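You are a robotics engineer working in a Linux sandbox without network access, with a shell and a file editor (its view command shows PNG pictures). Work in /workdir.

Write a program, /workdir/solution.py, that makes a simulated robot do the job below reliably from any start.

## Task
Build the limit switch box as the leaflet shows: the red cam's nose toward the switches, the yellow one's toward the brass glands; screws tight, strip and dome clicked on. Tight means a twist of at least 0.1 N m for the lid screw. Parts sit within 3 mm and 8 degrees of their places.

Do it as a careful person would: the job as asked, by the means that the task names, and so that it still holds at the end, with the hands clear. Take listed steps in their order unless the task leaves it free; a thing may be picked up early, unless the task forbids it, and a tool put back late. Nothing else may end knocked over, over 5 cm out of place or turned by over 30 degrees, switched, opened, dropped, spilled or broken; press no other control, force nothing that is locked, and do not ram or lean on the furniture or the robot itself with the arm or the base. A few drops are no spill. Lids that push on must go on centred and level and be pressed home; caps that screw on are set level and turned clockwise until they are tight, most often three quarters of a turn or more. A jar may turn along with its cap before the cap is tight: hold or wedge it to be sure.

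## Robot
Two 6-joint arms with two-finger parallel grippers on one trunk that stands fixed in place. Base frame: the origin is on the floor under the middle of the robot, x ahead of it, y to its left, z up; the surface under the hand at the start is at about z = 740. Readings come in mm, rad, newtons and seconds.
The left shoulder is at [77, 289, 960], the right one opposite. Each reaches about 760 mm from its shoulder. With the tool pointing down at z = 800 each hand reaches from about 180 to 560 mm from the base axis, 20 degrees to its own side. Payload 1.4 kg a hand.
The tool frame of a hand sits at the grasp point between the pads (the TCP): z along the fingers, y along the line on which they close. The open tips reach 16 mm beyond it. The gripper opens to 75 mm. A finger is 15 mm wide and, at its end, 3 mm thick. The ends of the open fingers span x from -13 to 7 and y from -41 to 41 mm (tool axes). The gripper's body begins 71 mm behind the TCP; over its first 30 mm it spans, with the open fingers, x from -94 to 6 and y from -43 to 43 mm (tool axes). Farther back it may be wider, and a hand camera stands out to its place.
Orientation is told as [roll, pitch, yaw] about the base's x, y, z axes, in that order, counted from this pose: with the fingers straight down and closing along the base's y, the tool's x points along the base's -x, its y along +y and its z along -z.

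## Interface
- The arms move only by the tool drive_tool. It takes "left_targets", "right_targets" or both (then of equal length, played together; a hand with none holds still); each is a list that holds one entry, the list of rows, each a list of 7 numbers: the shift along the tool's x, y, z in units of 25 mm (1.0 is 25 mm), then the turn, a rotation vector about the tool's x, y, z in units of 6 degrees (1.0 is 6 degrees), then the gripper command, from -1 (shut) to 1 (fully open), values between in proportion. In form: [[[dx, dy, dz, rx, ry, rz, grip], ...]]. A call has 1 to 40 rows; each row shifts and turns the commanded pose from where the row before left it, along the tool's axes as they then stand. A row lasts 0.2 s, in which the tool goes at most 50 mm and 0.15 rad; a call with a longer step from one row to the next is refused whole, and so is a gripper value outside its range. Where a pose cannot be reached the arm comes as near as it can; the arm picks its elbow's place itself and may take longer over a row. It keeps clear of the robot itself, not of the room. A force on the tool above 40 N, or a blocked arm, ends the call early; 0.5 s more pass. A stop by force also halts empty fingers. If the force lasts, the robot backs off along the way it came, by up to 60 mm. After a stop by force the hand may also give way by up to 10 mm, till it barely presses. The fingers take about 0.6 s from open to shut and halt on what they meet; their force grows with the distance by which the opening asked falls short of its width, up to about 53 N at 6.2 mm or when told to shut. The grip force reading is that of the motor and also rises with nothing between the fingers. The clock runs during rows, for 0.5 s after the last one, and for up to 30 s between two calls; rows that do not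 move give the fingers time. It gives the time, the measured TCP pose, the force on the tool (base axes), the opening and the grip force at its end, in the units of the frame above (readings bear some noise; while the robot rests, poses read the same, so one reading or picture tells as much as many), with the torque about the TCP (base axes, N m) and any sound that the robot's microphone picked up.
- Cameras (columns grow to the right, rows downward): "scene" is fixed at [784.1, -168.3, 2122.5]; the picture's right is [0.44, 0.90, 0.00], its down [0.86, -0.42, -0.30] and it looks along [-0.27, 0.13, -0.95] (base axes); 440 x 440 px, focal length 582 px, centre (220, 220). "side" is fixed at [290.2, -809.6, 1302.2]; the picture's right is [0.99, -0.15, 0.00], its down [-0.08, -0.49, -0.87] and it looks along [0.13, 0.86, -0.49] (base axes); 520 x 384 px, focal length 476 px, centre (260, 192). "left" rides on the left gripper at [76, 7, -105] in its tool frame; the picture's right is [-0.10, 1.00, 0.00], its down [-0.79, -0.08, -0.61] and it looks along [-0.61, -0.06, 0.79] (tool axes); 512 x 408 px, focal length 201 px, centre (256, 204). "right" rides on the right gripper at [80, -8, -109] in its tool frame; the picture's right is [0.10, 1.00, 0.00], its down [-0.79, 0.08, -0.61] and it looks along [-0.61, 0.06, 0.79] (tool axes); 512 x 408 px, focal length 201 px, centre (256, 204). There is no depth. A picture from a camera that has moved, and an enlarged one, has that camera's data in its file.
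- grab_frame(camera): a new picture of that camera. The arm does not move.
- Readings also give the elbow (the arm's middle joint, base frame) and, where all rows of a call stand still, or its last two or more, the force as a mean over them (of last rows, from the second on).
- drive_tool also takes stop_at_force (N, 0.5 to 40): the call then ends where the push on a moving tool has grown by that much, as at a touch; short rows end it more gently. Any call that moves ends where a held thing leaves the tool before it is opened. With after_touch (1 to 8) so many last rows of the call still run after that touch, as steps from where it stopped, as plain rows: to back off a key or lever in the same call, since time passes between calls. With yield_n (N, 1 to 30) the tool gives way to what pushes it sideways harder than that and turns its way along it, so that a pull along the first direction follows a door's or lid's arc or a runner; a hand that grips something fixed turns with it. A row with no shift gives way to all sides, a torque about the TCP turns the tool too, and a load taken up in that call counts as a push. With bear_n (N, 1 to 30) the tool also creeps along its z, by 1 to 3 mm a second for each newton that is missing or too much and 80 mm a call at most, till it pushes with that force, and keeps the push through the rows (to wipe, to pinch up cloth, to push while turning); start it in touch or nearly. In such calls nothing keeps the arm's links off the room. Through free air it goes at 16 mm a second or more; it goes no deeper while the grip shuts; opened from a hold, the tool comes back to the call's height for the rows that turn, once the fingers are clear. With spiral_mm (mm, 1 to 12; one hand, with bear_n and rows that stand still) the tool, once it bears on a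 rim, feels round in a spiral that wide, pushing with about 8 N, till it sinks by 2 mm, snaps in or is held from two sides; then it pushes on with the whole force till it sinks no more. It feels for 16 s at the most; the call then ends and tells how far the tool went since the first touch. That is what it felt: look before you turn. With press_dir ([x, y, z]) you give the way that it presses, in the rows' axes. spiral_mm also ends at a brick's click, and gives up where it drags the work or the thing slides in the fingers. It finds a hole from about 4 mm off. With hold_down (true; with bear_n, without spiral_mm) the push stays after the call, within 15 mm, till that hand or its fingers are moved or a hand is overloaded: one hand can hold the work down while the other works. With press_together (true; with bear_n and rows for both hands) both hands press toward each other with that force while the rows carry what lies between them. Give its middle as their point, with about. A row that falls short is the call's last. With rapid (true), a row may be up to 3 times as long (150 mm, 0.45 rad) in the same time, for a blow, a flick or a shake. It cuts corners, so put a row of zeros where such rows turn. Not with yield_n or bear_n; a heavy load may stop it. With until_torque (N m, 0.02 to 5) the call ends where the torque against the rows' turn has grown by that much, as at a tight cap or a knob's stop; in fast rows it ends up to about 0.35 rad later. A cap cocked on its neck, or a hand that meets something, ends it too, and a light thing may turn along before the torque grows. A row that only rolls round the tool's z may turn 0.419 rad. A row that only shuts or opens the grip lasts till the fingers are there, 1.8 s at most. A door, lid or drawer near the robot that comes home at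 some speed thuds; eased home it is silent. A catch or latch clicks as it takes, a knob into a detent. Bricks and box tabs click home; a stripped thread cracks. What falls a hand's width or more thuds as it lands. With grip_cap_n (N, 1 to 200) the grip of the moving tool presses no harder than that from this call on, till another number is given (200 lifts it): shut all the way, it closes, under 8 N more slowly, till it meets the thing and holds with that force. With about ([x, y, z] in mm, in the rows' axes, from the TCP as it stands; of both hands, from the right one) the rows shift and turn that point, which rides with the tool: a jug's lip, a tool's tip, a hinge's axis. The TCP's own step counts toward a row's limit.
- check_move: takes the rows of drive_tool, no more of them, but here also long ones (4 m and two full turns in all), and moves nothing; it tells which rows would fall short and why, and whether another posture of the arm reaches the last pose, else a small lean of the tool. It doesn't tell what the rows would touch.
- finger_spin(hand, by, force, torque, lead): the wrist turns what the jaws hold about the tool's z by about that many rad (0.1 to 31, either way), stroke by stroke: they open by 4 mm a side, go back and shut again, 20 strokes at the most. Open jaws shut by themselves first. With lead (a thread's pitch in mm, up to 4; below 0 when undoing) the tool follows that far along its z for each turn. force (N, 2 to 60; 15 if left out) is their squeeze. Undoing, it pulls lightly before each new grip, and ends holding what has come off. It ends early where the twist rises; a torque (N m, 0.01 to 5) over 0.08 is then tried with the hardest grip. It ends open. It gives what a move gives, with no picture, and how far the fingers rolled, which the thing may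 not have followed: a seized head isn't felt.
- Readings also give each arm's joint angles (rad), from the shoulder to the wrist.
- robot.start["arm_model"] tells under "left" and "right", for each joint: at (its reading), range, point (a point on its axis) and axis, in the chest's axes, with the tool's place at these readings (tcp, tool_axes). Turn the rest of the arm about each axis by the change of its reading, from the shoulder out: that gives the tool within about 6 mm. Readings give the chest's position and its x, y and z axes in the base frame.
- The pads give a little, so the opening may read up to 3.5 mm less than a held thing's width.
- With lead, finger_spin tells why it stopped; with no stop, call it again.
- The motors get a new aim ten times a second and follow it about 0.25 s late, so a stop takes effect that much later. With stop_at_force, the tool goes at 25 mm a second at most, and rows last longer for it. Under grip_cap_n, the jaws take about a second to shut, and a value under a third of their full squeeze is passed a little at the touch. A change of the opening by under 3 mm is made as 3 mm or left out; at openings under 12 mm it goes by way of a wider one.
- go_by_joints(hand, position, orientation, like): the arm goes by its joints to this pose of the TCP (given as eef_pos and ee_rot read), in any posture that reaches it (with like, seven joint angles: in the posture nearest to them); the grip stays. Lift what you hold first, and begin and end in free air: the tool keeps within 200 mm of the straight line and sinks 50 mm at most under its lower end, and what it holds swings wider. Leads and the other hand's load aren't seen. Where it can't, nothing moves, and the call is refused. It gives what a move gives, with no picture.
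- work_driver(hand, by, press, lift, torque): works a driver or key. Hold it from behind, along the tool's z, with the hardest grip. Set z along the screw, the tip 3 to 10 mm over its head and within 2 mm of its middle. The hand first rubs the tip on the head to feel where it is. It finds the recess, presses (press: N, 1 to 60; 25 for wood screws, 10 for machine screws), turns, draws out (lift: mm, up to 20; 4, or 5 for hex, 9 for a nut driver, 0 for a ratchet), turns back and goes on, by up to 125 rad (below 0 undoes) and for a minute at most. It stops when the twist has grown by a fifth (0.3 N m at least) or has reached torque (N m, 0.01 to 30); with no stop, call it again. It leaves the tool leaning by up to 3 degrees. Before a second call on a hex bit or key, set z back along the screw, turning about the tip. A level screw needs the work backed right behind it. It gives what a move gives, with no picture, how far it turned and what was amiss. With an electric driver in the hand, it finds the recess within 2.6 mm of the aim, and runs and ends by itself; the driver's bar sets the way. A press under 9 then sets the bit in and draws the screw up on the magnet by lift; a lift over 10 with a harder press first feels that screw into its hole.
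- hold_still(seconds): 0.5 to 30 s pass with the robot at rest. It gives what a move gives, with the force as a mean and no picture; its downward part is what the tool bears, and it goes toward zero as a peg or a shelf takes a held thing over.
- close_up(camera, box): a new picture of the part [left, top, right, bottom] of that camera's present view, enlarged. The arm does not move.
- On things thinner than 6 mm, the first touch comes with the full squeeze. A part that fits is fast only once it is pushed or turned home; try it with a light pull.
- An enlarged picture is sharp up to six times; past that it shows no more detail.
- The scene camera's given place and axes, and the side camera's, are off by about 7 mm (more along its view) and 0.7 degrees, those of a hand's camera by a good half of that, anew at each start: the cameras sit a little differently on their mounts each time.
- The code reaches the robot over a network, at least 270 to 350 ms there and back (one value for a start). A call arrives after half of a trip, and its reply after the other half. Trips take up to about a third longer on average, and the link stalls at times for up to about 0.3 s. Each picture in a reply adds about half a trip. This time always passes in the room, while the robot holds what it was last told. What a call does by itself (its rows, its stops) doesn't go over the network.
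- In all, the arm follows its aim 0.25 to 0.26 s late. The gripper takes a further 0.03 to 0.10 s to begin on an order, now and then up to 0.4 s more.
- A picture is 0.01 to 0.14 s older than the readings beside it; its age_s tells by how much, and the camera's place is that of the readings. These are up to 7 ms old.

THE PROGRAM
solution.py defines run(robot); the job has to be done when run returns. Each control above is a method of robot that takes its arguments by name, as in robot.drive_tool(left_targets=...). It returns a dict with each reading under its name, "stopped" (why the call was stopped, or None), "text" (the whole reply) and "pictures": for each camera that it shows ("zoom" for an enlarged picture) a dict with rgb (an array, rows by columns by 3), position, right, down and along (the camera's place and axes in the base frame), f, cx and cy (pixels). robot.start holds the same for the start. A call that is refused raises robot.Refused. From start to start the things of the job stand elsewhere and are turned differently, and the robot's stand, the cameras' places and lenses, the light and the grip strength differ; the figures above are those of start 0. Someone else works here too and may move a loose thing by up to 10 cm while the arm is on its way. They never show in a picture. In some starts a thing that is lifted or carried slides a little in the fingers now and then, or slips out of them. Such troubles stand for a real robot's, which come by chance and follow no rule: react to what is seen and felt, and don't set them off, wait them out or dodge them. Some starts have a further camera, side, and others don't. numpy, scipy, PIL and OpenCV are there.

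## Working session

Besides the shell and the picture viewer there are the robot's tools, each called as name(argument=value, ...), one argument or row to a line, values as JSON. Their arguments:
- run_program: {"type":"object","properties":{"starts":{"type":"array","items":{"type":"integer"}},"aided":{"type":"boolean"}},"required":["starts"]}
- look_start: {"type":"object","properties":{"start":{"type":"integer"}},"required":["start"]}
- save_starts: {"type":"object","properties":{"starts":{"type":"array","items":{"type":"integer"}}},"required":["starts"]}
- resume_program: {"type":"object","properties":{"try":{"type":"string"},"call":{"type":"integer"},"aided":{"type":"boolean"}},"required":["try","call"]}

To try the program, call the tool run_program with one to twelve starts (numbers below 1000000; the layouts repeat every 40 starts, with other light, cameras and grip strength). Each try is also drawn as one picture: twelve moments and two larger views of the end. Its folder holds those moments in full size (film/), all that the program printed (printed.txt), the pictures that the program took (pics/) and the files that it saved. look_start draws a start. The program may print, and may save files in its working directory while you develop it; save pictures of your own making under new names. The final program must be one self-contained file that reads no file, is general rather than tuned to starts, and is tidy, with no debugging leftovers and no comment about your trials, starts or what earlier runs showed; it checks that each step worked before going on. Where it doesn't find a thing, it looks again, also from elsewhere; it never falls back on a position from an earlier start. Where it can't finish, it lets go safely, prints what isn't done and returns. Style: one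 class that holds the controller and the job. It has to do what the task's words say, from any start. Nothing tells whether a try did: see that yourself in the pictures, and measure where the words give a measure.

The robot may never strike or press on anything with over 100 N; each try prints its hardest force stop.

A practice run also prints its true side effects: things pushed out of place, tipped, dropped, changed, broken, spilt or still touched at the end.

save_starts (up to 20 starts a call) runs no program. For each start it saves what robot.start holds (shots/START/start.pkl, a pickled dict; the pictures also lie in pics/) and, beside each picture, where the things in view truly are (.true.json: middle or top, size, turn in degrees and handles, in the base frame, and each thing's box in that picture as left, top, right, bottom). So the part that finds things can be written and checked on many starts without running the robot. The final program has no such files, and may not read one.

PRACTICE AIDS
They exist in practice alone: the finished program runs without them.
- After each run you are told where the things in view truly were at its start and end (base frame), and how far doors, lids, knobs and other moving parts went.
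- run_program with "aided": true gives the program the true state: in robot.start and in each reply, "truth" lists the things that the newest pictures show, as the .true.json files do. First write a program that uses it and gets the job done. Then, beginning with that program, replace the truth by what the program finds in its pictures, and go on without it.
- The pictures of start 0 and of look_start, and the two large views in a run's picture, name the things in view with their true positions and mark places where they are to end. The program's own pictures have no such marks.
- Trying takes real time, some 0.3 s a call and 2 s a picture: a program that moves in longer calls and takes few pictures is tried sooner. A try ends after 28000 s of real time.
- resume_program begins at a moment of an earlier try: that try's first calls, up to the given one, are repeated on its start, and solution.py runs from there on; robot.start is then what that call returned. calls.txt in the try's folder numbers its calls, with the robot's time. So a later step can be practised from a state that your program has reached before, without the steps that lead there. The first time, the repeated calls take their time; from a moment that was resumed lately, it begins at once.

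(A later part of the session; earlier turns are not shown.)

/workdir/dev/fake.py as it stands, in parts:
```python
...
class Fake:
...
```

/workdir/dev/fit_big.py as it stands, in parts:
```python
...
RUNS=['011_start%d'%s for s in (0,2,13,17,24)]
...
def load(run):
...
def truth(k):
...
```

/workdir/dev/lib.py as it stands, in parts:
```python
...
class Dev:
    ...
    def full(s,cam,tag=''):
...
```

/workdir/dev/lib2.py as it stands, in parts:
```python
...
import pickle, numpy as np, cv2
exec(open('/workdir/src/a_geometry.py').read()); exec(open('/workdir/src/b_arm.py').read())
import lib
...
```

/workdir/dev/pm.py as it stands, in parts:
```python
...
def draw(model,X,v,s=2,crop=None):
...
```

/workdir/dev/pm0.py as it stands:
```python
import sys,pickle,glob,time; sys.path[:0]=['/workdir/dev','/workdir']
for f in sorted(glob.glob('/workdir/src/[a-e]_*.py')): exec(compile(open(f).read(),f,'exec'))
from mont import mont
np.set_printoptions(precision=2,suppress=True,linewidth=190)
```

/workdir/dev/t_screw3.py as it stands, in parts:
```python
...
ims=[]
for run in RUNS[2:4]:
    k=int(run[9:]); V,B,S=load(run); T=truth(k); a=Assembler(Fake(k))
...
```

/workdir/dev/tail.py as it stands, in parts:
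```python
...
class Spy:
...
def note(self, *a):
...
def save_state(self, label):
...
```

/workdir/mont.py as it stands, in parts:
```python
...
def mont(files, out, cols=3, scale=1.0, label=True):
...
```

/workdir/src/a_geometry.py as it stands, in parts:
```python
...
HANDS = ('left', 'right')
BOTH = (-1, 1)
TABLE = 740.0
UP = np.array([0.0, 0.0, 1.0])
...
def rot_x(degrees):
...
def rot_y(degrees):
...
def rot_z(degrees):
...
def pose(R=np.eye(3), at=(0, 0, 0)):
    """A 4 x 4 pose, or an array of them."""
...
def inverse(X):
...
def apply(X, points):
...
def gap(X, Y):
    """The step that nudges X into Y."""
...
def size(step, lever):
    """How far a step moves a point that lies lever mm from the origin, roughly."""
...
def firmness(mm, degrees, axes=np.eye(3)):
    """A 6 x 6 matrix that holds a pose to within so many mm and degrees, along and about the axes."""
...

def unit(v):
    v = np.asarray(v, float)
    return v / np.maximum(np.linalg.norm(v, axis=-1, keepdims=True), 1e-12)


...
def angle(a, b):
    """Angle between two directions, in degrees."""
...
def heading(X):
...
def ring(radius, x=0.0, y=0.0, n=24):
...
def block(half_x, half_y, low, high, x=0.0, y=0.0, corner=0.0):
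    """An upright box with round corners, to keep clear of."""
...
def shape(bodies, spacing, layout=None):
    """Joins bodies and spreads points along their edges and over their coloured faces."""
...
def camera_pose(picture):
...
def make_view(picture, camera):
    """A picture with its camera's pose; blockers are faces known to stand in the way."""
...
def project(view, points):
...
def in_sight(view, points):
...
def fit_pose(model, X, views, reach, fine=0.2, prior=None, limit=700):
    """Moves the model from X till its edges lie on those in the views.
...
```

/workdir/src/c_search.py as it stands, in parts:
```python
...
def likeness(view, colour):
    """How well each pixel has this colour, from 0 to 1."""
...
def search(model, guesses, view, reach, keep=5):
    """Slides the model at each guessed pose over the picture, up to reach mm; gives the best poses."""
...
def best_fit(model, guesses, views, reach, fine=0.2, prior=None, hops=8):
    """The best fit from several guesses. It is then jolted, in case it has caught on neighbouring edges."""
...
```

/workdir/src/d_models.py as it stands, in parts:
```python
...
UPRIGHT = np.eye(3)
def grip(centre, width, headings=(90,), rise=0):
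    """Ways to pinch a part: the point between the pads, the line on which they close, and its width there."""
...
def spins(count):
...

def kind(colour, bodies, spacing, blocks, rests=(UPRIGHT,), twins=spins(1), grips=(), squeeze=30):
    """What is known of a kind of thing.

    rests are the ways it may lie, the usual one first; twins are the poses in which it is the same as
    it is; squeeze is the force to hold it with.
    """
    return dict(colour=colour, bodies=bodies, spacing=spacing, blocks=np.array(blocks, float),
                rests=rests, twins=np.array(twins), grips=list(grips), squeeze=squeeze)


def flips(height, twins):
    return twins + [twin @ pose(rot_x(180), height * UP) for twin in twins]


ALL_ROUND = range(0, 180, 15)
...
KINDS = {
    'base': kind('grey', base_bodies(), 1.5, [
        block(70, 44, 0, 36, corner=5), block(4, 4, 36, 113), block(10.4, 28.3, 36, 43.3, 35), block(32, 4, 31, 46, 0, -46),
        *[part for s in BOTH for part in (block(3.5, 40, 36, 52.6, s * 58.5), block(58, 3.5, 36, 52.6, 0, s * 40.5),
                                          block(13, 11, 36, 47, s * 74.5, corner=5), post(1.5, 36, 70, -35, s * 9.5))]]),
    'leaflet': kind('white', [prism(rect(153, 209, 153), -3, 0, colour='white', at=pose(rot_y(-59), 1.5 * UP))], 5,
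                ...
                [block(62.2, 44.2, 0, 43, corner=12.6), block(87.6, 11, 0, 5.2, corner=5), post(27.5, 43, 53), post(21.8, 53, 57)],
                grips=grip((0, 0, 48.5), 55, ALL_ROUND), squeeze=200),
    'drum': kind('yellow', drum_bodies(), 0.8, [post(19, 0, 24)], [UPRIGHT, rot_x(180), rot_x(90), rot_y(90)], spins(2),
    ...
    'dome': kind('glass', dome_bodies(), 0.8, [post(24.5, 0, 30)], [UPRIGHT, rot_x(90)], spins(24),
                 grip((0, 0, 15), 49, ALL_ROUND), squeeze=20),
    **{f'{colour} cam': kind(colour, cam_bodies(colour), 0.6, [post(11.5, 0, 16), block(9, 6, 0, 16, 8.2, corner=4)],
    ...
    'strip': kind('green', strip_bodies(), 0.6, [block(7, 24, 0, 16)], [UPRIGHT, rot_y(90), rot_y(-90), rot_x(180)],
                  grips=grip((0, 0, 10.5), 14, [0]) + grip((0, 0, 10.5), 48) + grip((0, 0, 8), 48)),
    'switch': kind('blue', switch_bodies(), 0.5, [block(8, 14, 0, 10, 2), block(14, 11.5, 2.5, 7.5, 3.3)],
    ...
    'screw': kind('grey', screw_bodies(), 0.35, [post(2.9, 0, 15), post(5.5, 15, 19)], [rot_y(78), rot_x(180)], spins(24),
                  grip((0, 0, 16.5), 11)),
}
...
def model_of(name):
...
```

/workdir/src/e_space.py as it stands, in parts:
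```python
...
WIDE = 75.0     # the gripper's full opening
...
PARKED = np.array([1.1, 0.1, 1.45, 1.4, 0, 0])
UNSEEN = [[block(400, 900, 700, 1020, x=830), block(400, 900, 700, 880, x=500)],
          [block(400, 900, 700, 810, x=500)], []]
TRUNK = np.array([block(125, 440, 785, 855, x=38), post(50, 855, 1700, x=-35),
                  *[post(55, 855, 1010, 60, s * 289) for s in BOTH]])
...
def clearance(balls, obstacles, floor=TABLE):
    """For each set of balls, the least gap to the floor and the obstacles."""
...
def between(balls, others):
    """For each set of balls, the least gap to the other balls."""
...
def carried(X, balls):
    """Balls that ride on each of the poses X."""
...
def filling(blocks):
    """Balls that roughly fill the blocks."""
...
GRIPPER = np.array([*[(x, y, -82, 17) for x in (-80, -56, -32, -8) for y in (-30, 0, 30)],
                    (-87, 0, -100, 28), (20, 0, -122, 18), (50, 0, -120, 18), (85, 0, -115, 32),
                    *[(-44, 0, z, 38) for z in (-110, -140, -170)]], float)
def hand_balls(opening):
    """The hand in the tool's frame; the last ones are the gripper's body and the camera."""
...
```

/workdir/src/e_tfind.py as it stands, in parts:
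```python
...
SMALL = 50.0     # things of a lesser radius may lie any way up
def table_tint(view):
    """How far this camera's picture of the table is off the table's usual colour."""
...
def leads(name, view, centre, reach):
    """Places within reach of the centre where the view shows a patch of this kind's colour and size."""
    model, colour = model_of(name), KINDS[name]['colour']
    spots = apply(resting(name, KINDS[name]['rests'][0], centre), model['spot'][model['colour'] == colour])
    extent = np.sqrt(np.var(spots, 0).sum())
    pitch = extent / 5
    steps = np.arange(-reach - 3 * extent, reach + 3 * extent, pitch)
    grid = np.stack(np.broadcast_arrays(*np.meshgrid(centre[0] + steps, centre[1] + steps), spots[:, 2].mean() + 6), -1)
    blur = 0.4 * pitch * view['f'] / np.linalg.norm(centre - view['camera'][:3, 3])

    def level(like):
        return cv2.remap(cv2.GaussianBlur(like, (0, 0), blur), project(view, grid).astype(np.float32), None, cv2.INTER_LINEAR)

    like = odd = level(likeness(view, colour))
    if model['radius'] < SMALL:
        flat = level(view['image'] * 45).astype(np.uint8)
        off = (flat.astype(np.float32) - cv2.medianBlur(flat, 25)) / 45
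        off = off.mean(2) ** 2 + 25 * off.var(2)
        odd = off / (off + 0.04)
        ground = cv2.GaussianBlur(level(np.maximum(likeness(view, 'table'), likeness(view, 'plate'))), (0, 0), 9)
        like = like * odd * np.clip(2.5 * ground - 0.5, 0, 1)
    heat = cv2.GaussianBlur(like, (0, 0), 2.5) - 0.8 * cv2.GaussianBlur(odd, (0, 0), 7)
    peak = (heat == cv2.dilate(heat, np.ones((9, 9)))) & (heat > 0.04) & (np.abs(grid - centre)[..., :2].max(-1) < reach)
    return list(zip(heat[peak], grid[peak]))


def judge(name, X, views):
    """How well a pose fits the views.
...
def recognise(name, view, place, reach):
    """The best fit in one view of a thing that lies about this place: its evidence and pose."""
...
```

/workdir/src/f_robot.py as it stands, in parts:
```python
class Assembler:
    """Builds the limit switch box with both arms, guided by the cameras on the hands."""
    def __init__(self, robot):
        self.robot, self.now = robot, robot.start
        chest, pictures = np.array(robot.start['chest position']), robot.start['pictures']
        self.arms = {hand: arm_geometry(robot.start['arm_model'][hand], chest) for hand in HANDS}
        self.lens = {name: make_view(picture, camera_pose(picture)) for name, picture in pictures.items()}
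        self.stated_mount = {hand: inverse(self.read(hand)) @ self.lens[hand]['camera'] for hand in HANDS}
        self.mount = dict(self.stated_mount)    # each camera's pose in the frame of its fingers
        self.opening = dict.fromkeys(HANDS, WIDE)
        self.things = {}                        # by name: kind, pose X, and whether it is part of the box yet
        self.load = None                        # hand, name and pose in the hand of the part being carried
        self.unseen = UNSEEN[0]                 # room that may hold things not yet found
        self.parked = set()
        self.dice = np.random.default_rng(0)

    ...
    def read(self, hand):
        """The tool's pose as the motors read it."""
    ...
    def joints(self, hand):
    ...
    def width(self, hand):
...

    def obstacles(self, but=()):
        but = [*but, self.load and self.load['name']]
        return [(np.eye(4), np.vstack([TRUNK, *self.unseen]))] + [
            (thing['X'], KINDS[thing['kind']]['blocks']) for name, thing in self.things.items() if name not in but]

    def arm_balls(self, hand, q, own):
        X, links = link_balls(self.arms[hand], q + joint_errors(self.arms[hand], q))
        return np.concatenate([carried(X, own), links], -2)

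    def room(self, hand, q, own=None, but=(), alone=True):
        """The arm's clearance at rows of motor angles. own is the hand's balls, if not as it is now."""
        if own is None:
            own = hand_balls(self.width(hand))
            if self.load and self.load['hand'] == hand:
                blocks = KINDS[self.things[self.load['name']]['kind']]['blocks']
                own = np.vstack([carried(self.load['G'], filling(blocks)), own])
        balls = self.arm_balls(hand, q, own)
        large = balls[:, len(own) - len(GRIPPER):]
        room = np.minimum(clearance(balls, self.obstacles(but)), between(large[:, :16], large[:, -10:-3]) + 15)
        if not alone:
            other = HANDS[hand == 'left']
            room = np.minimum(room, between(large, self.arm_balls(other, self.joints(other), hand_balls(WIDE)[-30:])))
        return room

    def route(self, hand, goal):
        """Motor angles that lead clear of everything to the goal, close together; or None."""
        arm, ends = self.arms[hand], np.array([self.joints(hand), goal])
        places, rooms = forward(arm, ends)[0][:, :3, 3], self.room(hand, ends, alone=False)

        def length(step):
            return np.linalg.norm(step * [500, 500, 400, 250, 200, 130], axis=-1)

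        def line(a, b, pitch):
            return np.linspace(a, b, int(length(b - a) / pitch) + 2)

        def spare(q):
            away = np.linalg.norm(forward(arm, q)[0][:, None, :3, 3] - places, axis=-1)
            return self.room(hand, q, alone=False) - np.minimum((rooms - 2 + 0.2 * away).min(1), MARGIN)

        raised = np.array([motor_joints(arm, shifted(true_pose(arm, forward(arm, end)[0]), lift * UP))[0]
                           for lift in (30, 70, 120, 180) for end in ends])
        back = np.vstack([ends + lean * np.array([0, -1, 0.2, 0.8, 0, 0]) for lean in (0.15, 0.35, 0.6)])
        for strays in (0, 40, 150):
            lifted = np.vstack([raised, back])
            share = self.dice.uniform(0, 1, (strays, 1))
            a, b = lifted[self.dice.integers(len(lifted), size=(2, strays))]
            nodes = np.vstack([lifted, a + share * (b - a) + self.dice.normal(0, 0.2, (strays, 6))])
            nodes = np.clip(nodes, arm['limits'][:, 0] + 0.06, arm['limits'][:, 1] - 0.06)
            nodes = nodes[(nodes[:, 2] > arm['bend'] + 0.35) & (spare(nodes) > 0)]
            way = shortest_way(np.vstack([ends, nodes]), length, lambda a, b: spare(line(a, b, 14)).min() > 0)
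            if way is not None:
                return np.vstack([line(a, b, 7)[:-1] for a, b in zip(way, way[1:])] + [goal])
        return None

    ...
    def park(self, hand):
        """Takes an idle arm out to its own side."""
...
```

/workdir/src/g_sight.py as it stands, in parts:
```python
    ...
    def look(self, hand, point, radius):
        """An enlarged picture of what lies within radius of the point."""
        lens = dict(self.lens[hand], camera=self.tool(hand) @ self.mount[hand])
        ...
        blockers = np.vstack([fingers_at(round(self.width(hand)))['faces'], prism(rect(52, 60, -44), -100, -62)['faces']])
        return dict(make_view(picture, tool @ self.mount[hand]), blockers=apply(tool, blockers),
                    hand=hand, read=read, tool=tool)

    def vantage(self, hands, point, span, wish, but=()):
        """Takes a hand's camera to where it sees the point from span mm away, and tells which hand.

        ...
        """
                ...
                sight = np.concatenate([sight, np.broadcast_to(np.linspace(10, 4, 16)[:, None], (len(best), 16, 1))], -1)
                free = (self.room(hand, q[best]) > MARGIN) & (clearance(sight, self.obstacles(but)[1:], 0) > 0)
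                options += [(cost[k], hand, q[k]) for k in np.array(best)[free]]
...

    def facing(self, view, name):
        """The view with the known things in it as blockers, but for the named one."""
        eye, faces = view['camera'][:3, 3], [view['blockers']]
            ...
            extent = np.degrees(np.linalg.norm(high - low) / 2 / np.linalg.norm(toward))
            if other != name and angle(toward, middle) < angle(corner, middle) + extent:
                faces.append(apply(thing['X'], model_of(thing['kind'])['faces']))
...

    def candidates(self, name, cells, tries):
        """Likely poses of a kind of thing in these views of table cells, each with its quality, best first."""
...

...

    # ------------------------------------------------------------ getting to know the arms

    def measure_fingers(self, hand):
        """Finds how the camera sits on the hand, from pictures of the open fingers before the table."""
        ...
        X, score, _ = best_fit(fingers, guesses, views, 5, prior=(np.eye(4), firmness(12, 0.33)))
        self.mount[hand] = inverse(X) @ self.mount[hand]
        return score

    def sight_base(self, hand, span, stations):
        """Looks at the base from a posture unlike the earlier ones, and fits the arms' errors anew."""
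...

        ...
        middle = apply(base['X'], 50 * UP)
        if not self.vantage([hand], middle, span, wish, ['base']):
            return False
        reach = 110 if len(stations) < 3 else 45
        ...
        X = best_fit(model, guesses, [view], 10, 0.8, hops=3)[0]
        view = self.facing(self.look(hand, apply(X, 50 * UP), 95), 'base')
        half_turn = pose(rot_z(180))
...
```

View /tmp/a.png

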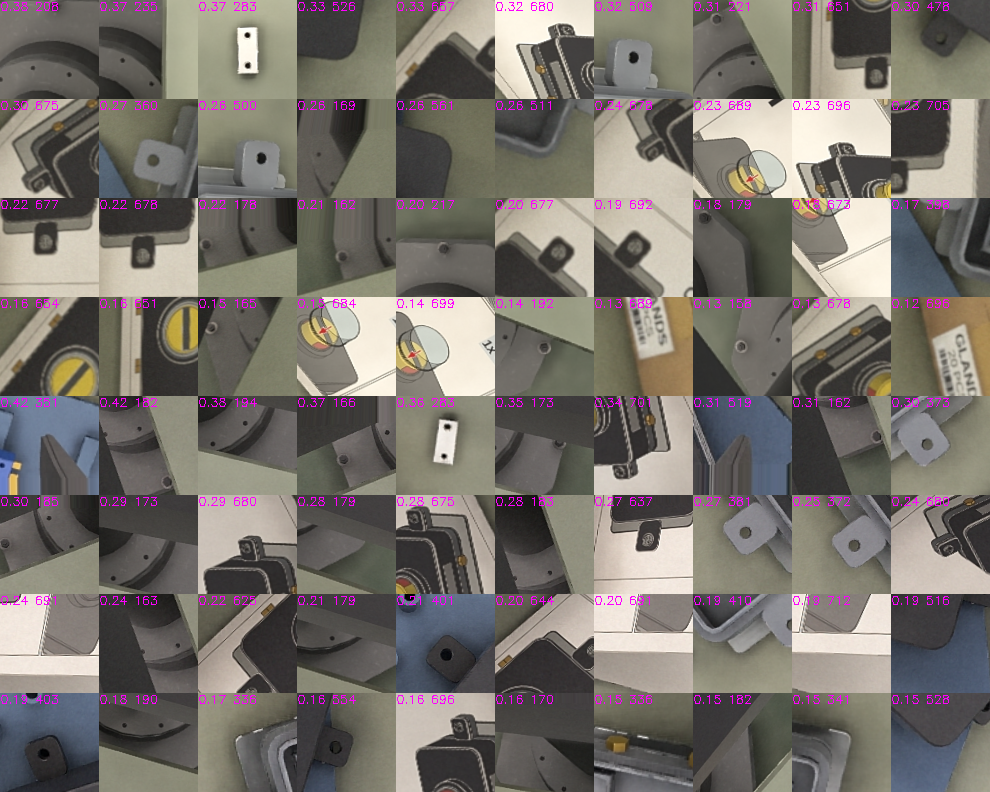

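```bash
cd /workdir && export OMP_NUM_THREADS=1 OPENBLAS_NUM_THREADS=1 && python3 - <<'EOF'
p='src/e_tfind.py'; s=open(p).read()
old=s[s.index("    like = odd = level(likeness(view, colour))"):s.index("    peak = (heat ==")]
new='''    like = level(likeness(view, colour))
    heat = cv2.GaussianBlur(like, (0, 0), 2.5) - 0.8 * cv2.GaussianBlur(like, (0, 0), 7)
    if model['radius'] < SMALL:
        band = np.abs(np.hypot(*np.mgrid[-12:13, -12:13]) - 10) < 2
        ground = level(np.maximum(likeness(view, 'table'), likeness(view, 'plate')))
        heat *= cv2.filter2D(ground, -1, band / band.sum()) ** 3
'''
open(p,'w').write(s.replace(old,new))
EOF
python3 dev/t_screw2.py; sed -i 's/L\[:40\]/L[:10]/; s/RUNS\[2:4\]/RUNS/' dev/t_screw3.py; python3 dev/t_screw3.py
```

```text
011_start0 screw [0.49, 0.44, 0.41, 0.32, 0.31, 0.3, 0.3, 0.28, 0.27, 0.26, 0.26, 0.26]
    [(2, 0.41)] 0.26 0.69 [-7. -6. -3.] 77 78
    [(1, 0.44)] 0.32 0.75 [ 1. -0. -5.] 76 78
011_start0 dome [0.43, 0.42, 0.42, 0.42, 0.42, 0.41, 0.4, 0.38, 0.35, 0.33, 0.3, 0.29]
    [(5, 0.41)] 0.26 0.66 [-5. -8. -3.] 9 15
011_start2 screw [0.37, 0.35, 0.35, 0.35, 0.31, 0.3, 0.29, 0.29, 0.28, 0.28, 0.27, 0.27]
    [(2, 0.35), (3, 0.35)] 0.25 0.67 [-4. -1. -2.] 83 78
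    [(0, 0.37)] 0.3 0.73 [-13.  -3.  -6.] 72 78
011_start2 dome [0.67, 0.45, 0.42, 0.4, 0.4, 0.38, 0.33, 0.32, 0.31, 0.31, 0.31, 0.3]
    [(0, 0.67)] 0.73 0.99 [-4. -4. -3.] 2 0
011_start13 screw [0.48, 0.4, 0.39, 0.37, 0.37, 0.36, 0.33, 0.32, 0.32, 0.31, 0.31, 0.31]
    [(1, 0.4), (2, 0.39), (4, 0.37)] 0.33 0.77 [ 1.  3. -3.] 78 78
    [(5, 0.36)] 0.22 0.64 [-1.  2.  1.] 79 78
011_start13 dome [0.65, 0.47, 0.43, 0.42, 0.4, 0.39, 0.39, 0.38, 0.37, 0.33, 0.33, 0.32]
    [(0, 0.65)] 0.48 0.86 [-7.  4.  1.] 5 0
011_start17 screw [0.51, 0.38, 0.37, 0.3, 0.29, 0.29, 0.29, 0.29, 0.28, 0.28, 0.27, 0.27]
    [(1, 0.38)] 0.29 0.72 [-5.  4.  1.] 85 78
    [(2, 0.37)] 0.27 0.72 [-2. -3. -7.] 80 78
011_start17 dome [0.65, 0.42, 0.42, 0.42, 0.41, 0.41, 0.39, 0.37, 0.36, 0.34, 0.34, 0.33]
    [(0, 0.65)] 0.49 0.87 [-9. -1. -3.] 5 0
011_start24 screw [0.52, 0.36, 0.35, 0.34, 0.33, 0.32, 0.31, 0.31, 0.3, 0.29, 0.28, 0.28]
    [(2, 0.35)] 0.19 0.61 [-13.  -4.   4.] 77 78
    [(1, 0.36)] 0.28 0.71 [-10.   2.  -5.] 80 78
011_start24 dome [0.52, 0.46, 0.46, 0.45, 0.41, 0.37, 0.37, 0.36, 0.35, 0.34, 0.34, 0.34]
    [(0, 0.52)] 0.61 0.99 [-6.  2.  1.] 3 11
```

View /tmp/a.png

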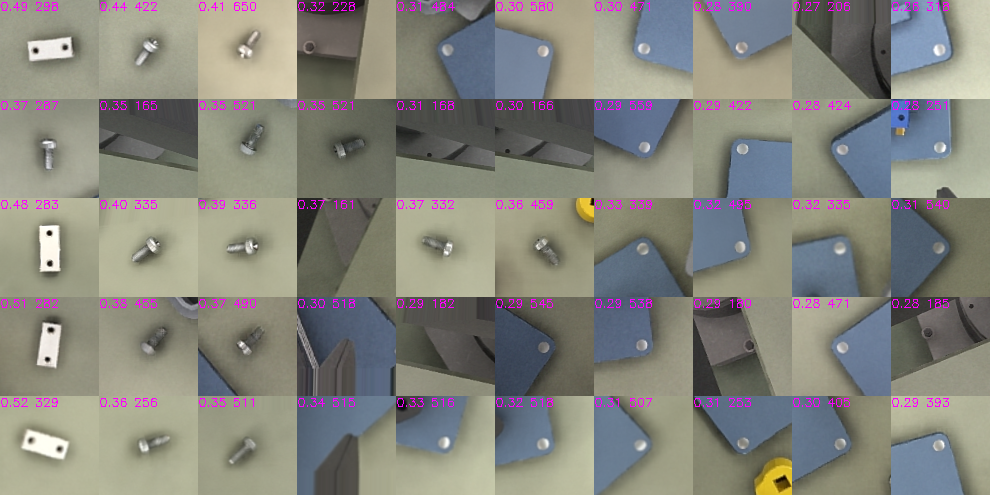

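```bash
cd /workdir && export OMP_NUM_THREADS=1 OPENBLAS_NUM_THREADS=1 && cat > dev/t_leaf.py <<'EOF'
import sys; sys.path.insert(0,'/workdir/dev')
from fit_big import *
from fake import Assembler, Fake
ims=[]
for run in RUNS:
    k=int(run[9:]); V,B,S=load(run); T=truth(k); a=Assembler(Fake(k))
    tint={h:table_tint(a.lens[h]) for h in HANDS}
    for v in V: v['tint'][:2]=tint[v['hand']]
    C=[v for v in V if v['tag']=='tall']; print(run,T.get('leaflet'))
    F=a.candidates('leaflet',[(v,v['point'],300) for v in C],3)
    print([(round(e,2),X[:3,3].round(0),round(heading(X))) for e,X,q in F])
    for v in C:
        im=draw(model_of('leaflet'),F[0][1],v,1) if F else v['rgb'].copy()
        for h,p in leads('leaflet',v,v['point'],300): cv2.circle(im,tuple(project(v,p).astype(int)),int(h*30),(255,0,0),2)
        ims.append(im)
mont(ims,'/tmp/a.png',5,.55)
EOF
python3 dev/t_leaf.py | cut -c1-250
```

```text
011_start0 [{'name': 'leaflet', 'centre': [746.0, 78.0, 873.0], 'size': [420.0, 193.0, 265.0], 'yaw': -82.0, 'tilt': 0, 'foot_top_z': [740.0, 1005.0], 'box': [188, 236, 387, 395]}]
[(np.float64(0.46), array([651.,  62., 735.]), 10), (np.float64(0.35), array([661.,  45., 738.]), 11), (np.float64(0.01), array([1045., -312.,  745.]), 6)]
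011_start2 [{'name': 'leaflet', 'centre': [696.0, 135.0, 873.0], 'size': [420.0, 193.0, 265.0], 'yaw': -75.0, 'tilt': 0, 'foot_top_z': [740.0, 1005.0], 'box': [142, 206, 353, 392]}]
[(np.float64(0.29), array([991., -65., 745.]), 71)]
011_start13 [{'name': 'leaflet', 'centre': [740.0, -135.0, 873.0], 'size': [420.0, 193.0, 265.0], 'yaw': -92.0, 'tilt': 0, 'foot_top_z': [740.0, 1005.0], 'box': [0, 263, 131, 408]}]
[(np.float64(0.32), array([ 652., -220.,  727.]), 3), (np.float64(0.29), array([1104., -809.,  729.]), -172), (np.float64(0.16), array([910.,  31., 739.]), 161)]
011_start17 [{'name': 'leaflet', 'centre': [727.0, -102.0, 873.0], 'size': [420.0, 193.0, 265.0], 'yaw': -102.0, 'tilt': 0, 'foot_top_z': [740.0, 1005.0], 'box': [134, 239, 307, 364]}]
[(np.float64(0.35), array([649., -91., 738.]), -10), (np.float64(0.17), array([621., 288., 740.]), 126)]
011_start24 [{'name': 'leaflet', 'centre': [685.0, 18.0, 873.0], 'size': [420.0, 193.0, 265.0], 'yaw': -82.0, 'tilt': 0, 'foot_top_z': [740.0, 1005.0], 'box': [189, 236, 394, 389]}]
[(np.float64(0.3), array([684., -40., 735.]), -10)]
```

View /tmp/a.png

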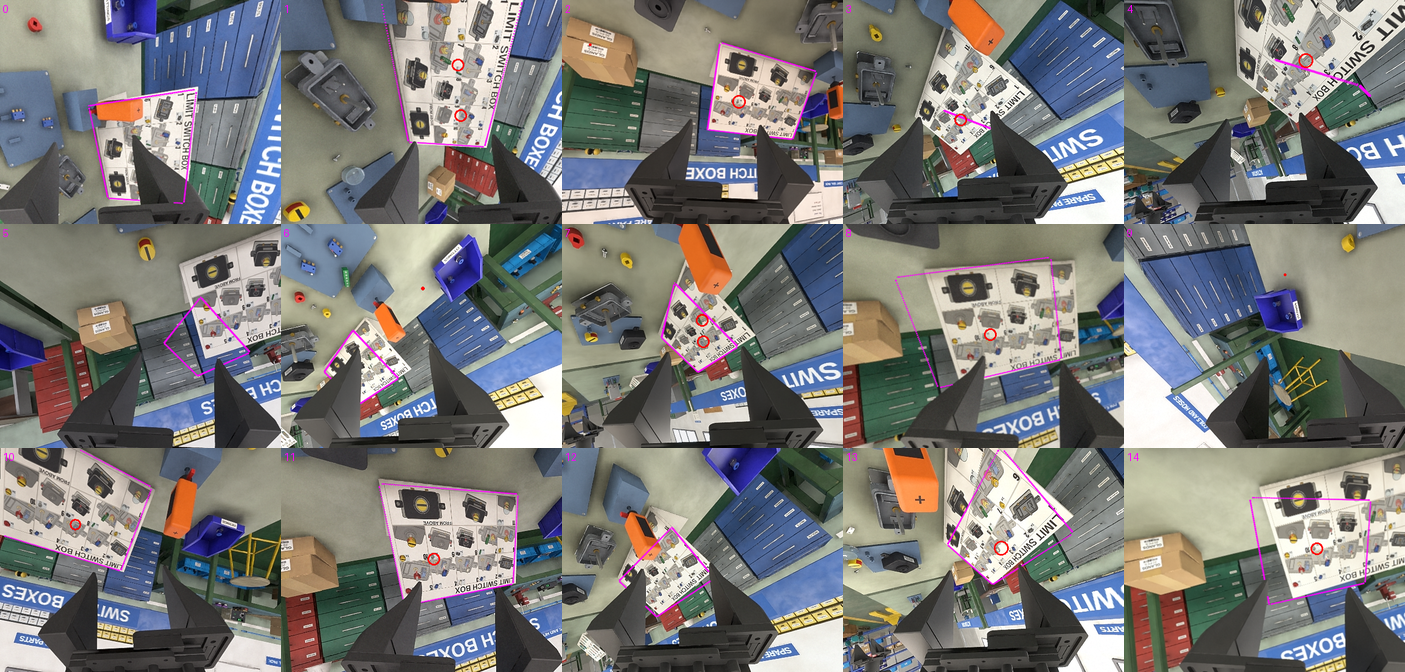

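```bash
cd /workdir && export OMP_NUM_THREADS=1 OPENBLAS_NUM_THREADS=1 && cat >> src/e_tfind.py <<'EOF'


def sweep(name, views, taken):
    """Finds a large flat thing that stands about square to the robot: its colour ends at its outline."""
    rim, pitch = shape(KINDS[name]['bodies'][:1], 20)['point'], 8
    inward = 14 * unit(rim.mean(0) - rim)
    grid = np.stack(np.meshgrid(np.arange(100.0, 1050, pitch), np.arange(-750.0, 750, pitch), TABLE), -1)[:, :, 0]
    likes = [cv2.GaussianBlur(likeness(view, KINDS[name]['colour']), (0, 0), 2) - 0.5 for view in views]
    free = ~taken(grid.reshape(-1, 3) + 4 * UP).reshape(grid.shape[:2])

    @functools.cache
    def mosaic(height):
        seen = np.array([cv2.remap(like, project(view, grid + height * UP).astype(np.float32), None, cv2.INTER_LINEAR)
                         for like, view in zip(likes, views)])
        return seen.sum(0) / np.maximum((seen != 0).sum(0), 1)

    def total(points):
        return sum(np.roll(mosaic(10 * round(z / 10)), (-round(y / pitch), -round(x / pitch)), (0, 1)) for x, y, z in points)

    turns = [rot_z(turn) for turn in range(-24, 25, 4)]
    scores = np.array([(total((rim + inward) @ R.T) - total((rim - inward) @ R.T)) * free for R in turns]) / len(rim)
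    turn, row, column = np.unravel_index(scores.argmax(), scores.shape)
    X = pose(turns[turn], grid[row, column])
    return scores.max(), fit_pose(model_of(name), X, views, 12, 2, (X, firmness([10, 10, 1], [0.3, 0.3, 3])), 150)[0]
EOF
cat > dev/t_leaf.py <<'EOF'
import sys; sys.path.insert(0,'/workdir/dev')
from fit_big import *
from fake import Assembler, Fake
ims=[]
for run in RUNS:
    k=int(run[9:]); V,B,S=load(run); T=truth(k); a=Assembler(Fake(k))
    tint={h:table_tint(a.lens[h]) for h in HANDS}
    for v in V: v['tint'][:2]=tint[v['hand']]
    C=[v for v in V if v['tag']=='tall']; t=T['leaflet'][0]
    taken=lambda P: clearance(np.c_[P,np.zeros(len(P))][:,None],a.obstacles()[1:],0)<0
    t0=time.time(); s,X=sweep('leaflet',C,taken); print(run,round(s,2),(apply(X,model_of('leaflet')['middle'])-t['centre']).round(0),round(heading(X)-t['yaw']-90),time.time()-t0)
    ims.append(draw(model_of('leaflet'),X,C[1],1))
    C=[v for v in V if v['tag']=='cell']
    for n in ('rib plate','tube plate'):
        t0=time.time(); s,X=sweep(n,C,taken); a.things[n]=dict(kind=n,X=X); print('   ',n,round(s,2),X[:3,3].round(0),round(heading(X)),time.time()-t0)
        v=min(C,key=lambda v:np.linalg.norm(v['point']-X[:3,3])); ims.append(draw(model_of(n),X,v,1))
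mont(ims,'/tmp/a.png',5,.55)
EOF
python3 dev/t_leaf.py | cut -c1-250
```

```text
011_start0 0.43 [-13.  -5.  -0.] 0 0.21509146690368652
    rib plate 0.8 [403. 263. 738.] 4 0.2709946632385254
    tube plate 0.67 [ 487. -246.  738.] 3 0.23712420463562012
011_start2 0.45 [-9.  3. -3.] 0 0.2067725658416748
    rib plate 0.84 [337. 351. 734.] 7 0.22014927864074707
    tube plate 0.76 [ 448. -149.  737.] 6 0.2115919589996338
011_start13 0.54 [-21.  -2.  -4.] -1 0.2067253589630127
    rib plate 0.82 [433. 228. 739.] -7 0.21962833404541016
    tube plate 0.63 [ 425. -284.  738.] -8 0.19175004959106445
011_start17 0.53 [-3. -4. -5.] 0 0.2072153091430664
    rib plate 0.84 [402. 171. 736.] -2 0.22579431533813477
    tube plate 0.79 [ 440. -340.  735.] -2 0.20374083518981934
011_start24 0.49 [ -4. -17.  -6.] -2 0.21427536010742188
    rib plate 0.93 [323. 198. 735.] 4 0.22161173820495605
    tube plate 0.84 [ 410. -307.  737.] 3 0.20076298713684082
```

View /tmp/a.png

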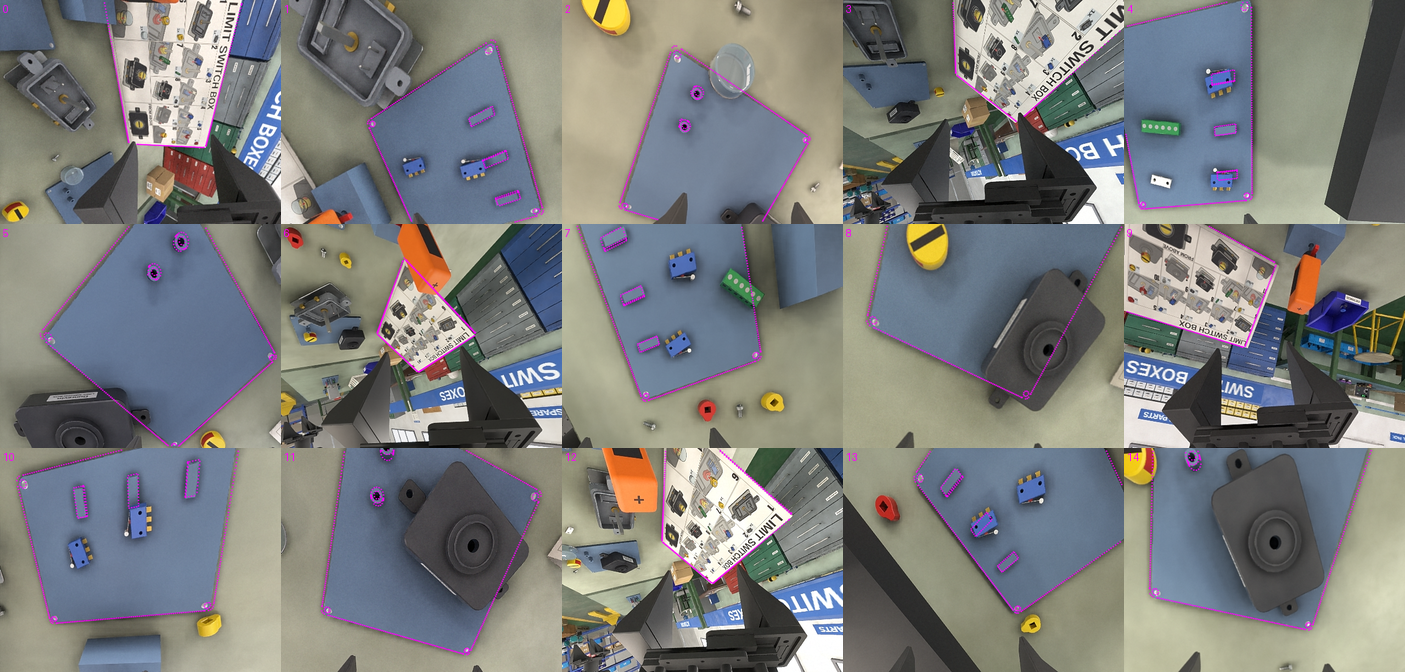

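```bash
cd /workdir
python3 - <<'EOF'
p='src/a_geometry.py'; s=open(p).read()
s=s.replace('''def unit(v):''','''def loosened(firm, mm, degrees):
    """A firmness, after errors of so many mm and degrees have been added."""
    return np.linalg.inv(np.linalg.inv(firm) + np.linalg.inv(firmness(mm, degrees)))


def unit(v):''')
open(p,'w').write(s)

p='src/e_space.py'; s=open(p).read()
old=s[s.index("UNSEEN = "):s.index("TRUNK =")]
s=s.replace(old,'''ANYTHING = np.array([block(400, 900, 700, 1020, x=830), block(400, 900, 700, 880, x=500)])
LOW_THINGS = np.array([block(400, 900, 700, 788, x=500), *[block(200, 200, 700, 870, 890, s * 640) for s in BOTH]])
''')
open(p,'w').write(s)

p='src/f_robot.py'; s=open(p).read()
s=s.replace("self.unseen = UNSEEN[0]                 #","self.unseen = ANYTHING                  #")
s=s.replace('''        self.parked = set()
''','''        self.sightings = []                     # of the base, to learn the arms' errors from
        self.parked = set()
''')
s=s.replace('''        self.lens = {name: make_view(picture, camera_pose(picture)) for name, picture in pictures.items()}
''','''        self.lens = {hand: make_view(pictures[hand], camera_pose(pictures[hand])) for hand in HANDS}
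''')
old=s[s.index("    def obstacles("):s.index("    def arm_balls")]
s=s.replace(old,'''    def obstacles(self, but=()):
        but = [*but, self.load and self.load['name']]
        return [(thing['X'], KINDS[thing['kind']]['blocks']) for name, thing in self.things.items() if name not in but]

''')
old=s[s.index("    def room("):s.index("    def route")]
s=s.replace(old,'''    def room(self, hand, q, own=None, but=(), alone=True):
        """The arm's clearance at rows of motor angles.

        With own, the hand's balls for work among the things, only what has been seen counts.
        """
        fixed = TRUNK
        if own is None:
            own, fixed = hand_balls(self.width(hand)), np.vstack([TRUNK, self.unseen])
            if self.load and self.load['hand'] == hand:
                blocks = KINDS[self.things[self.load['name']]['kind']]['blocks']
                own = np.vstack([carried(self.load['G'], filling(blocks)), own])
        balls = self.arm_balls(hand, q, own)
        large = balls[:, len(own) - len(GRIPPER):]
        room = np.minimum(clearance(balls, [(np.eye(4), fixed), *self.obstacles(but)]),
                          between(large[:, :16], large[:, -10:-3]) + 15)
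        if not alone:
            other = HANDS[hand == 'left']
            room = np.minimum(room, between(large, self.arm_balls(other, self.joints(other), hand_balls(WIDE)[-30:])))
        return room

''')
open(p,'w').write(s)

p='src/g_sight.py'; s=open(p).read()
s=s.replace('''        return dict(make_view(picture, tool @ self.mount[hand]), blockers=apply(tool, blockers),
                    hand=hand, read=read, tool=tool)
''','''        view = make_view(picture, tool @ self.mount[hand])
        view['tint'][:2] = self.tints[hand]
        return dict(view, blockers=apply(tool, blockers), hand=hand, read=read, tool=tool)
''')
s=s.replace("clearance(sight, self.obstacles(but)[1:], 0)","clearance(sight, self.obstacles(but), 0)")
s=s.replace('''    def facing(self, view, name):
        """The view with the known things in it as blockers, but for the named one."""''','''    def facing(self, view, but=()):
        """The view with the known things in it as blockers."""''')
s=s.replace("if other != name and angle","if other not in but and angle")
s=s.replace("'base')\n        guesses","['base'])\n        guesses").replace("95), 'base')","95), ['base'])")
old=s[s.index("    def candidates("):s.index("    # ------------------------------------------------------------ getting to know")]
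s=s.replace(old,'')
open(p,'w').write(s)
p='src/f_robot.py'; s=open(p).read()
s=s.replace('''        self.stated_mount =''','''        self.tints = {hand: table_tint(self.lens[hand]) for hand in HANDS}
        self.stated_mount =''')
open(p,'w').write(s)
EOF
cat > src/d_steps.py <<'EOF'


# ---------------------------------------------------------------- the leaflet

def stage(kind_, at, turn=0, entry=0, clear=0, click=False):
    """A part's seat in the base's frame. entry is how far above it the part first meets its guides,
    clear is how far above it the part is free of the box."""
    return dict(kind=kind_, seat=pose(rot_z(turn), at), entry=entry, clear=max(entry, clear), click=click)


STEPS = {
    'lower switch': stage('switch', (-35, 0, 39), entry=31),
    'spacer': stage('spacer', (-35, 0, 49), entry=21),
    'upper switch': stage('switch', (-35, 0, 55), entry=15),
    'red cam': stage('red cam', (0, 0, 39.5), 180, entry=73.5),
    'yellow cam': stage('yellow cam', (0, 0, 55.5), -90, entry=57.5),
    'strip': stage('strip', (35, 0, 39), entry=4.3, clear=14, click=True),
    'lid': stage('lid', (0, 0, 47), entry=22, clear=66),
    'first screw': stage('screw', (78, 0, 37.2), entry=15),
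    'second screw': stage('screw', (-78, 0, 37.2), entry=15),
    'drum': stage('drum', (0, 0, 100.5), entry=12.5),
    'dome': stage('dome', (0, 0, 100), entry=24.5, click=True),
}
EOF
cat > src/h_survey.py <<'EOF'

    # ------------------------------------------------------------ finding the things

    def taken(self, places):
        return clearance(np.c_[places, np.zeros(len(places))][:, None], self.obstacles(), 0) < 0

    def scan(self, places, span, radius, slope=-1.0):
        """Pictures of the table round each of the places, as cells: view, centre and reach."""
        cells = []
        for place in np.array(places, float):
            hand = self.vantage(HANDS if abs(place[1]) < 200 else [HANDS[int(place[1] < 0)]], place, span,
                                lambda along, q: 3 * np.abs(along[:, 2] - slope), list(self.things))
            if hand:
                cells.append((self.look(hand, place, radius), place, 0.85 * radius))
        return cells

    def scan_table(self, shift=0):
        rows = [[(x + shift / 2, y + shift, TABLE + 8) for x in (255, 435, 615)[::1 - 2 * (k % 2)]]
                for k, y in enumerate(range(540, -541, -180))]
        return self.scan(sum(rows, []), 370, 125)

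    def candidates(self, kind_, cells, tries):
        """Likely poses of a kind of thing in these cells, best first."""
        radius, found = model_of(kind_)['radius'], []
        places = [(heat, place, view) for view, centre, reach in cells for heat, place in leads(kind_, view, centre, reach)]
        for heat, place, view in sorted(places, key=lambda lead: -lead[0]):
            if len(found) < tries and not self.taken([place])[0] and all(
                    np.linalg.norm(place - earlier) > 0.5 * radius for *_, earlier in found):
                view = self.facing(view)
                if in_sight(view, place[None])[0]:
                    evidence, X = recognise(kind_, view, place, 0.7 * radius)
                    found.append((evidence + heat, X, place))
        found.sort(key=lambda fit: -fit[0])
        self.note('candidates', kind_, [(round(float(e), 2), p[:2].round()) for e, X, p in found[:5]])
        return [X for merit, X, _ in found if merit > 0.3]

    def inspect(self, name):
        """Looks closely at a thing from two sides, and fits its pose. Tells whether it is what it seemed."""
        thing, views, ways = self.things[name], [], []
        kind_, model = thing['kind'], model_of(thing['kind'])
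        telling = KINDS[kind_]['telling']

        def wish(along, q):
            cost = 4 * np.abs(along[:, 2] + 0.78)
            if ways:
                return cost + 5 * np.maximum(along @ ways[0] - 0.45, 0)
            return cost + (0 if telling is None else 3 * np.abs(np.abs(along @ thing['X'][:3, :3] @ telling) - 0.7))

        for _ in range(2):
            middle = apply(thing['X'], model['middle'])
            hand = self.vantage(HANDS, middle, 215 + 1.2 * model['radius'], wish, [name])
            if not hand:
                return False
            views.append(self.facing(self.look(hand, middle, 1.2 * model['radius'] + 18), [name]))
            ways.append(unit(middle - views[-1]['camera'][:3, 3]))
        quality, thing['X'], thing['firm'] = identify(kind_, thing['X'], views)
        self.note('inspect', name, quality, apply(thing['X'], model['middle']), heading(thing['X']), angle(thing['X'][:3, 2], UP))
        return quality > KINDS[kind_]['least']

    def find(self, name, cells):
        """Tries the likely places of a part in these cells. Tells whether it was found."""
        kind_ = STEPS[name]['kind']
        self.things.pop(name, None)
        for X in self.candidates(kind_, cells, 8)[:3]:
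            self.things[name] = dict(kind=kind_, X=X)
            if self.inspect(name):
                return True
            del self.things[name]
        return False

    def seek(self, name, near=None):
        """Searches anew for a part: round where it was last, then all over the table."""
        self.things.pop(name, None)
        around = [] if near is None else [[(*near[:2], TABLE + 8)], np.c_[ring(130, *near[:2], 5), np.full(5, TABLE + 8)]]
        if not (any(self.find(name, self.scan(places, 370, 150)) for places in around)
                or any(self.find(name, self.scan_table(shift)) for shift in (0, 70))):
            raise LookupError(f'the {name} was not found')

    def find_large(self, kind_, cells):
        for X in self.candidates(kind_, cells, 4)[:1]:
            quality = max(judge(kind_, X, [view])[0] for view, *_ in cells)
            self.note('large', kind_, quality, X[:3, 3], heading(X))
            if quality > 0.6:
                self.things[kind_] = dict(kind=kind_, X=X, lead=0.0)
                return True
        return False

    def find_flat(self, kind_, cells):
        score, X = sweep(kind_, [view for view, *_ in cells], self.taken)
        self.note('flat', kind_, score, X[:3, 3], heading(X))
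        if score > 0.25:
            self.things[kind_] = dict(kind=kind_, X=X)
        return score > 0.25

    def survey(self):
        """Learns the errors of cameras and arms, and where everything stands."""
        for hand in HANDS:
            self.park(hand)
        for hand in HANDS:
            if not any(self.measure_fingers(hand) for _ in range(3)):
                raise LookupError(f'the {hand} camera does not show its fingers')
        if not any(self.find_large('base', self.scan([(x, y + shift, 790) for y in (-130, 130)], 400, 240))
                   for x, shift in ((450, 0), (380, 60), (500, -200), (500, 200))):
            raise LookupError('the base was not found')
        stations = {hand: [PARKED] for hand in HANDS}
        self.learn_arms(380, 4, stations)
        cells = []
        for slope in (-0.6, -0.7, -0.5):
            cells += self.scan([(660, y, 860) for y in (330, 80, -200)], 430, 300, slope)
            if ('driver' in self.things or self.find_large('driver', cells)) & (
                    'leaflet' in self.things or self.find_flat('leaflet', cells)):
                break
        else:
            raise LookupError('the driver or the leaflet was not found')
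        self.unseen = LOW_THINGS
        self.learn_arms(260, 3, stations)
        if self.things['base']['lead'] < 0:
            self.things['base']['X'] = self.things['base']['X'] @ pose(rot_z(180))
        cells = self.scan_table()
        for plate in ('rib plate', 'tube plate'):
            self.find_flat(plate, cells)
        for name in sorted(STEPS, key=lambda name: -model_of(STEPS[name]['kind'])['radius']):
            self.find(name, cells)
EOF
cat >> src/e_tfind.py <<'EOF'


def track(model, X, firm, view, reach):
    """Finds a thing anew in a view, within reach mm of where it was. Returns its pose, score and firmness."""
    guesses = [X] + search(model, [X], view, reach, 1)
    X, score, H = best_fit(model, guesses, [view], min(reach, 0.2 * model['radius']), model['fine'], (X, firm), 4)
    return X, score, firm + H / 4


def identify(name, X, views):
    """Which way a thing lies, about where X puts it. Returns the quality, pose and firmness of the best fit."""
    model, fits = model_of(name), []
    place, about_middle = apply(X, model['middle']), pose(at=model['middle'])
    guesses = [X] + [recognise(name, view, place, 0.5 * model['radius'] + 8)[1] for view in views]
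    guesses = [Y @ about_middle @ pose(turn) @ inverse(about_middle)
               for Y in guesses if Y is not None for turn in KINDS[name]['likes']]
    for number, Y in enumerate(guesses):
        if all(size(gap(Y @ twin, earlier), 40) > 8 for earlier in guesses[:number] for twin in KINDS[name]['twins']):
            firm, marks = firmness(6, 15), []
            for view in (*views, views[0]):
                Y, _, firm = track(model, Y, loosened(firm, 1.5, 0.7), view, 9)
                marks.append(judge(name, Y, [view]))
            quality, evidence = np.array(marks[1:]).T
            fits.append((evidence.mean() - 0.03 * (Y[2, 2] < 0.7), quality.min(), Y, firm))
    return max(fits, key=lambda fit: fit[0])[1:]
EOF
python3 - <<'EOF'
p='/workdir/src/d_models.py'; s=open(p).read()
old=s[s.index("def kind("):s.index("def flips")]
s=s.replace(old,'''def kind(colour, bodies, spacing, blocks, rests=(UPRIGHT,), twins=spins(1), grips=(), squeeze=30,
         likes=(), telling=None, least=0.7):
    """What is known of a kind of thing.

    rests are the ways it may lie, the usual one first; twins are the poses in which it is the same as
    it is; squeeze is the force to hold it with. likes are the turns after which it looks much the same,
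    unless seen along the telling axis; least is the quality that a fit must have to be believed.
    """
    return dict(colour=colour, bodies=bodies, spacing=spacing, blocks=np.array(blocks, float), rests=rests,
                twins=np.array(twins), grips=list(grips), squeeze=squeeze, likes=[UPRIGHT, *likes], telling=telling, least=least)


''')
s=s.replace("ALL_ROUND), squeeze=200),","ALL_ROUND), squeeze=200, likes=[rot_z(180)], telling=(0, 1, 0)),")
s=s.replace("grip((0, 0, 15), 49, ALL_ROUND), squeeze=20),","grip((0, 0, 15), 49), squeeze=20, likes=[rot_z(k) @ rot_x(18) for k in (0, 120, 240)], least=0.6),")
s=s.replace("+ grip((0, 0, 8), 48)),","+ grip((0, 0, 8), 48),\n                  likes=[rot_z(180), rot_y(90), rot_y(-90), rot_z(180) @ rot_y(90), rot_z(180) @ rot_y(-90)], telling=(1, 0, 0)),")
s=s.replace("grip((0, 0, 16.5), 11)),","grip((0, 0, 16.5), 11), least=0.55),")
open(p,'w').write(s)
p='/workdir/src/g_sight.py'; s=open(p).read()
s=s.replace('''        self.mount[hand] = inverse(X) @ self.mount[hand]
        return score
''','''        self.note('fingers', hand, score, gap(np.eye(4), X))
        if score > 0.4:
            self.mount[hand] = inverse(X) @ self.mount[hand]
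        return score > 0.4
''')
s+='''
    def learn_arms(self, span, count, stations):
        for hand in HANDS[::-1]:
            seen = sum(self.sight_base(hand, span, stations[hand]) for _ in range(count))
            if seen < count - 1 and sum(self.sight_base(hand, span, stations[hand]) for _ in range(count)) + seen < count - 1:
                raise LookupError(f'the {hand} camera lost sight of the base')
'''
open(p,'w').write(s)
EOF
grep -h fingers runs/011_start*/log.txt | cut -c1-60 | head -20
cat > dev/exp2.py <<'EOF'


def run(robot):
    robot = Spy(robot); a = Assembler(robot)
    try:
        a.survey(); save_state(a, 'survey')
        print('missing', [n for n in STEPS if n not in a.things])
    except Exception:
        a.note(traceback.format_exc()); print('FAILED')
EOF
./build.sh exp2
```

```text
[8 16s cpu2] fingers left 0.37 [-1.5   3.55 -0.78  0.7   0.6
[15 28s cpu2] fingers right 0.51 [ 3.87  1.18 -7.5  -0.15  0
[8 15s cpu1] fingers left 0.61 [ 1.27 -2.48  6.41  0.01  0.1
[15 28s cpu2] fingers right 0.52 [ 1.65  0.43  2.08  0.21 -0
[8 16s cpu1] fingers left 0.57 [ 2.24  1.62  1.64 -0.06  0.3
[15 29s cpu2] fingers right 0.53 [ 2.52 -6.07 -1.5   0.52  0
[8 16s cpu1] fingers left 0.56 [ 2.52 -2.47 -5.18 -0.14  0.1
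[15 28s cpu2] fingers right 0.58 [ 2.94  1.04 -0.86  0.06 -0
[8 17s cpu1] fingers left 0.57 [-4.66 -0.1   0.64  0.2   0.0
[15 30s cpu2] fingers right 0.57 [ 0.47  1.9   0.81 -0.09 -0
[8 16s cpu1] fingers left 0.54 [ 3.05 -0.49 -2.97  0.23 -0.0
[15 28s cpu2] fingers right 0.53 [-3.62 -1.49  2.64  0.39  0
[8 16s cpu1] fingers left 0.53 [ 6.52  1.   -7.32  0.03  0.2
[15 29s cpu2] fingers right 0.6 [-0.68  0.96  3.53 -0.03  0.
[8 16s cpu1] fingers left 0.52 [-1.5  -1.03  0.39  0.2   0.3
[15 29s cpu2] fingers right 0.55 [-0.26 -3.6   2.42 -0.15 -0
```

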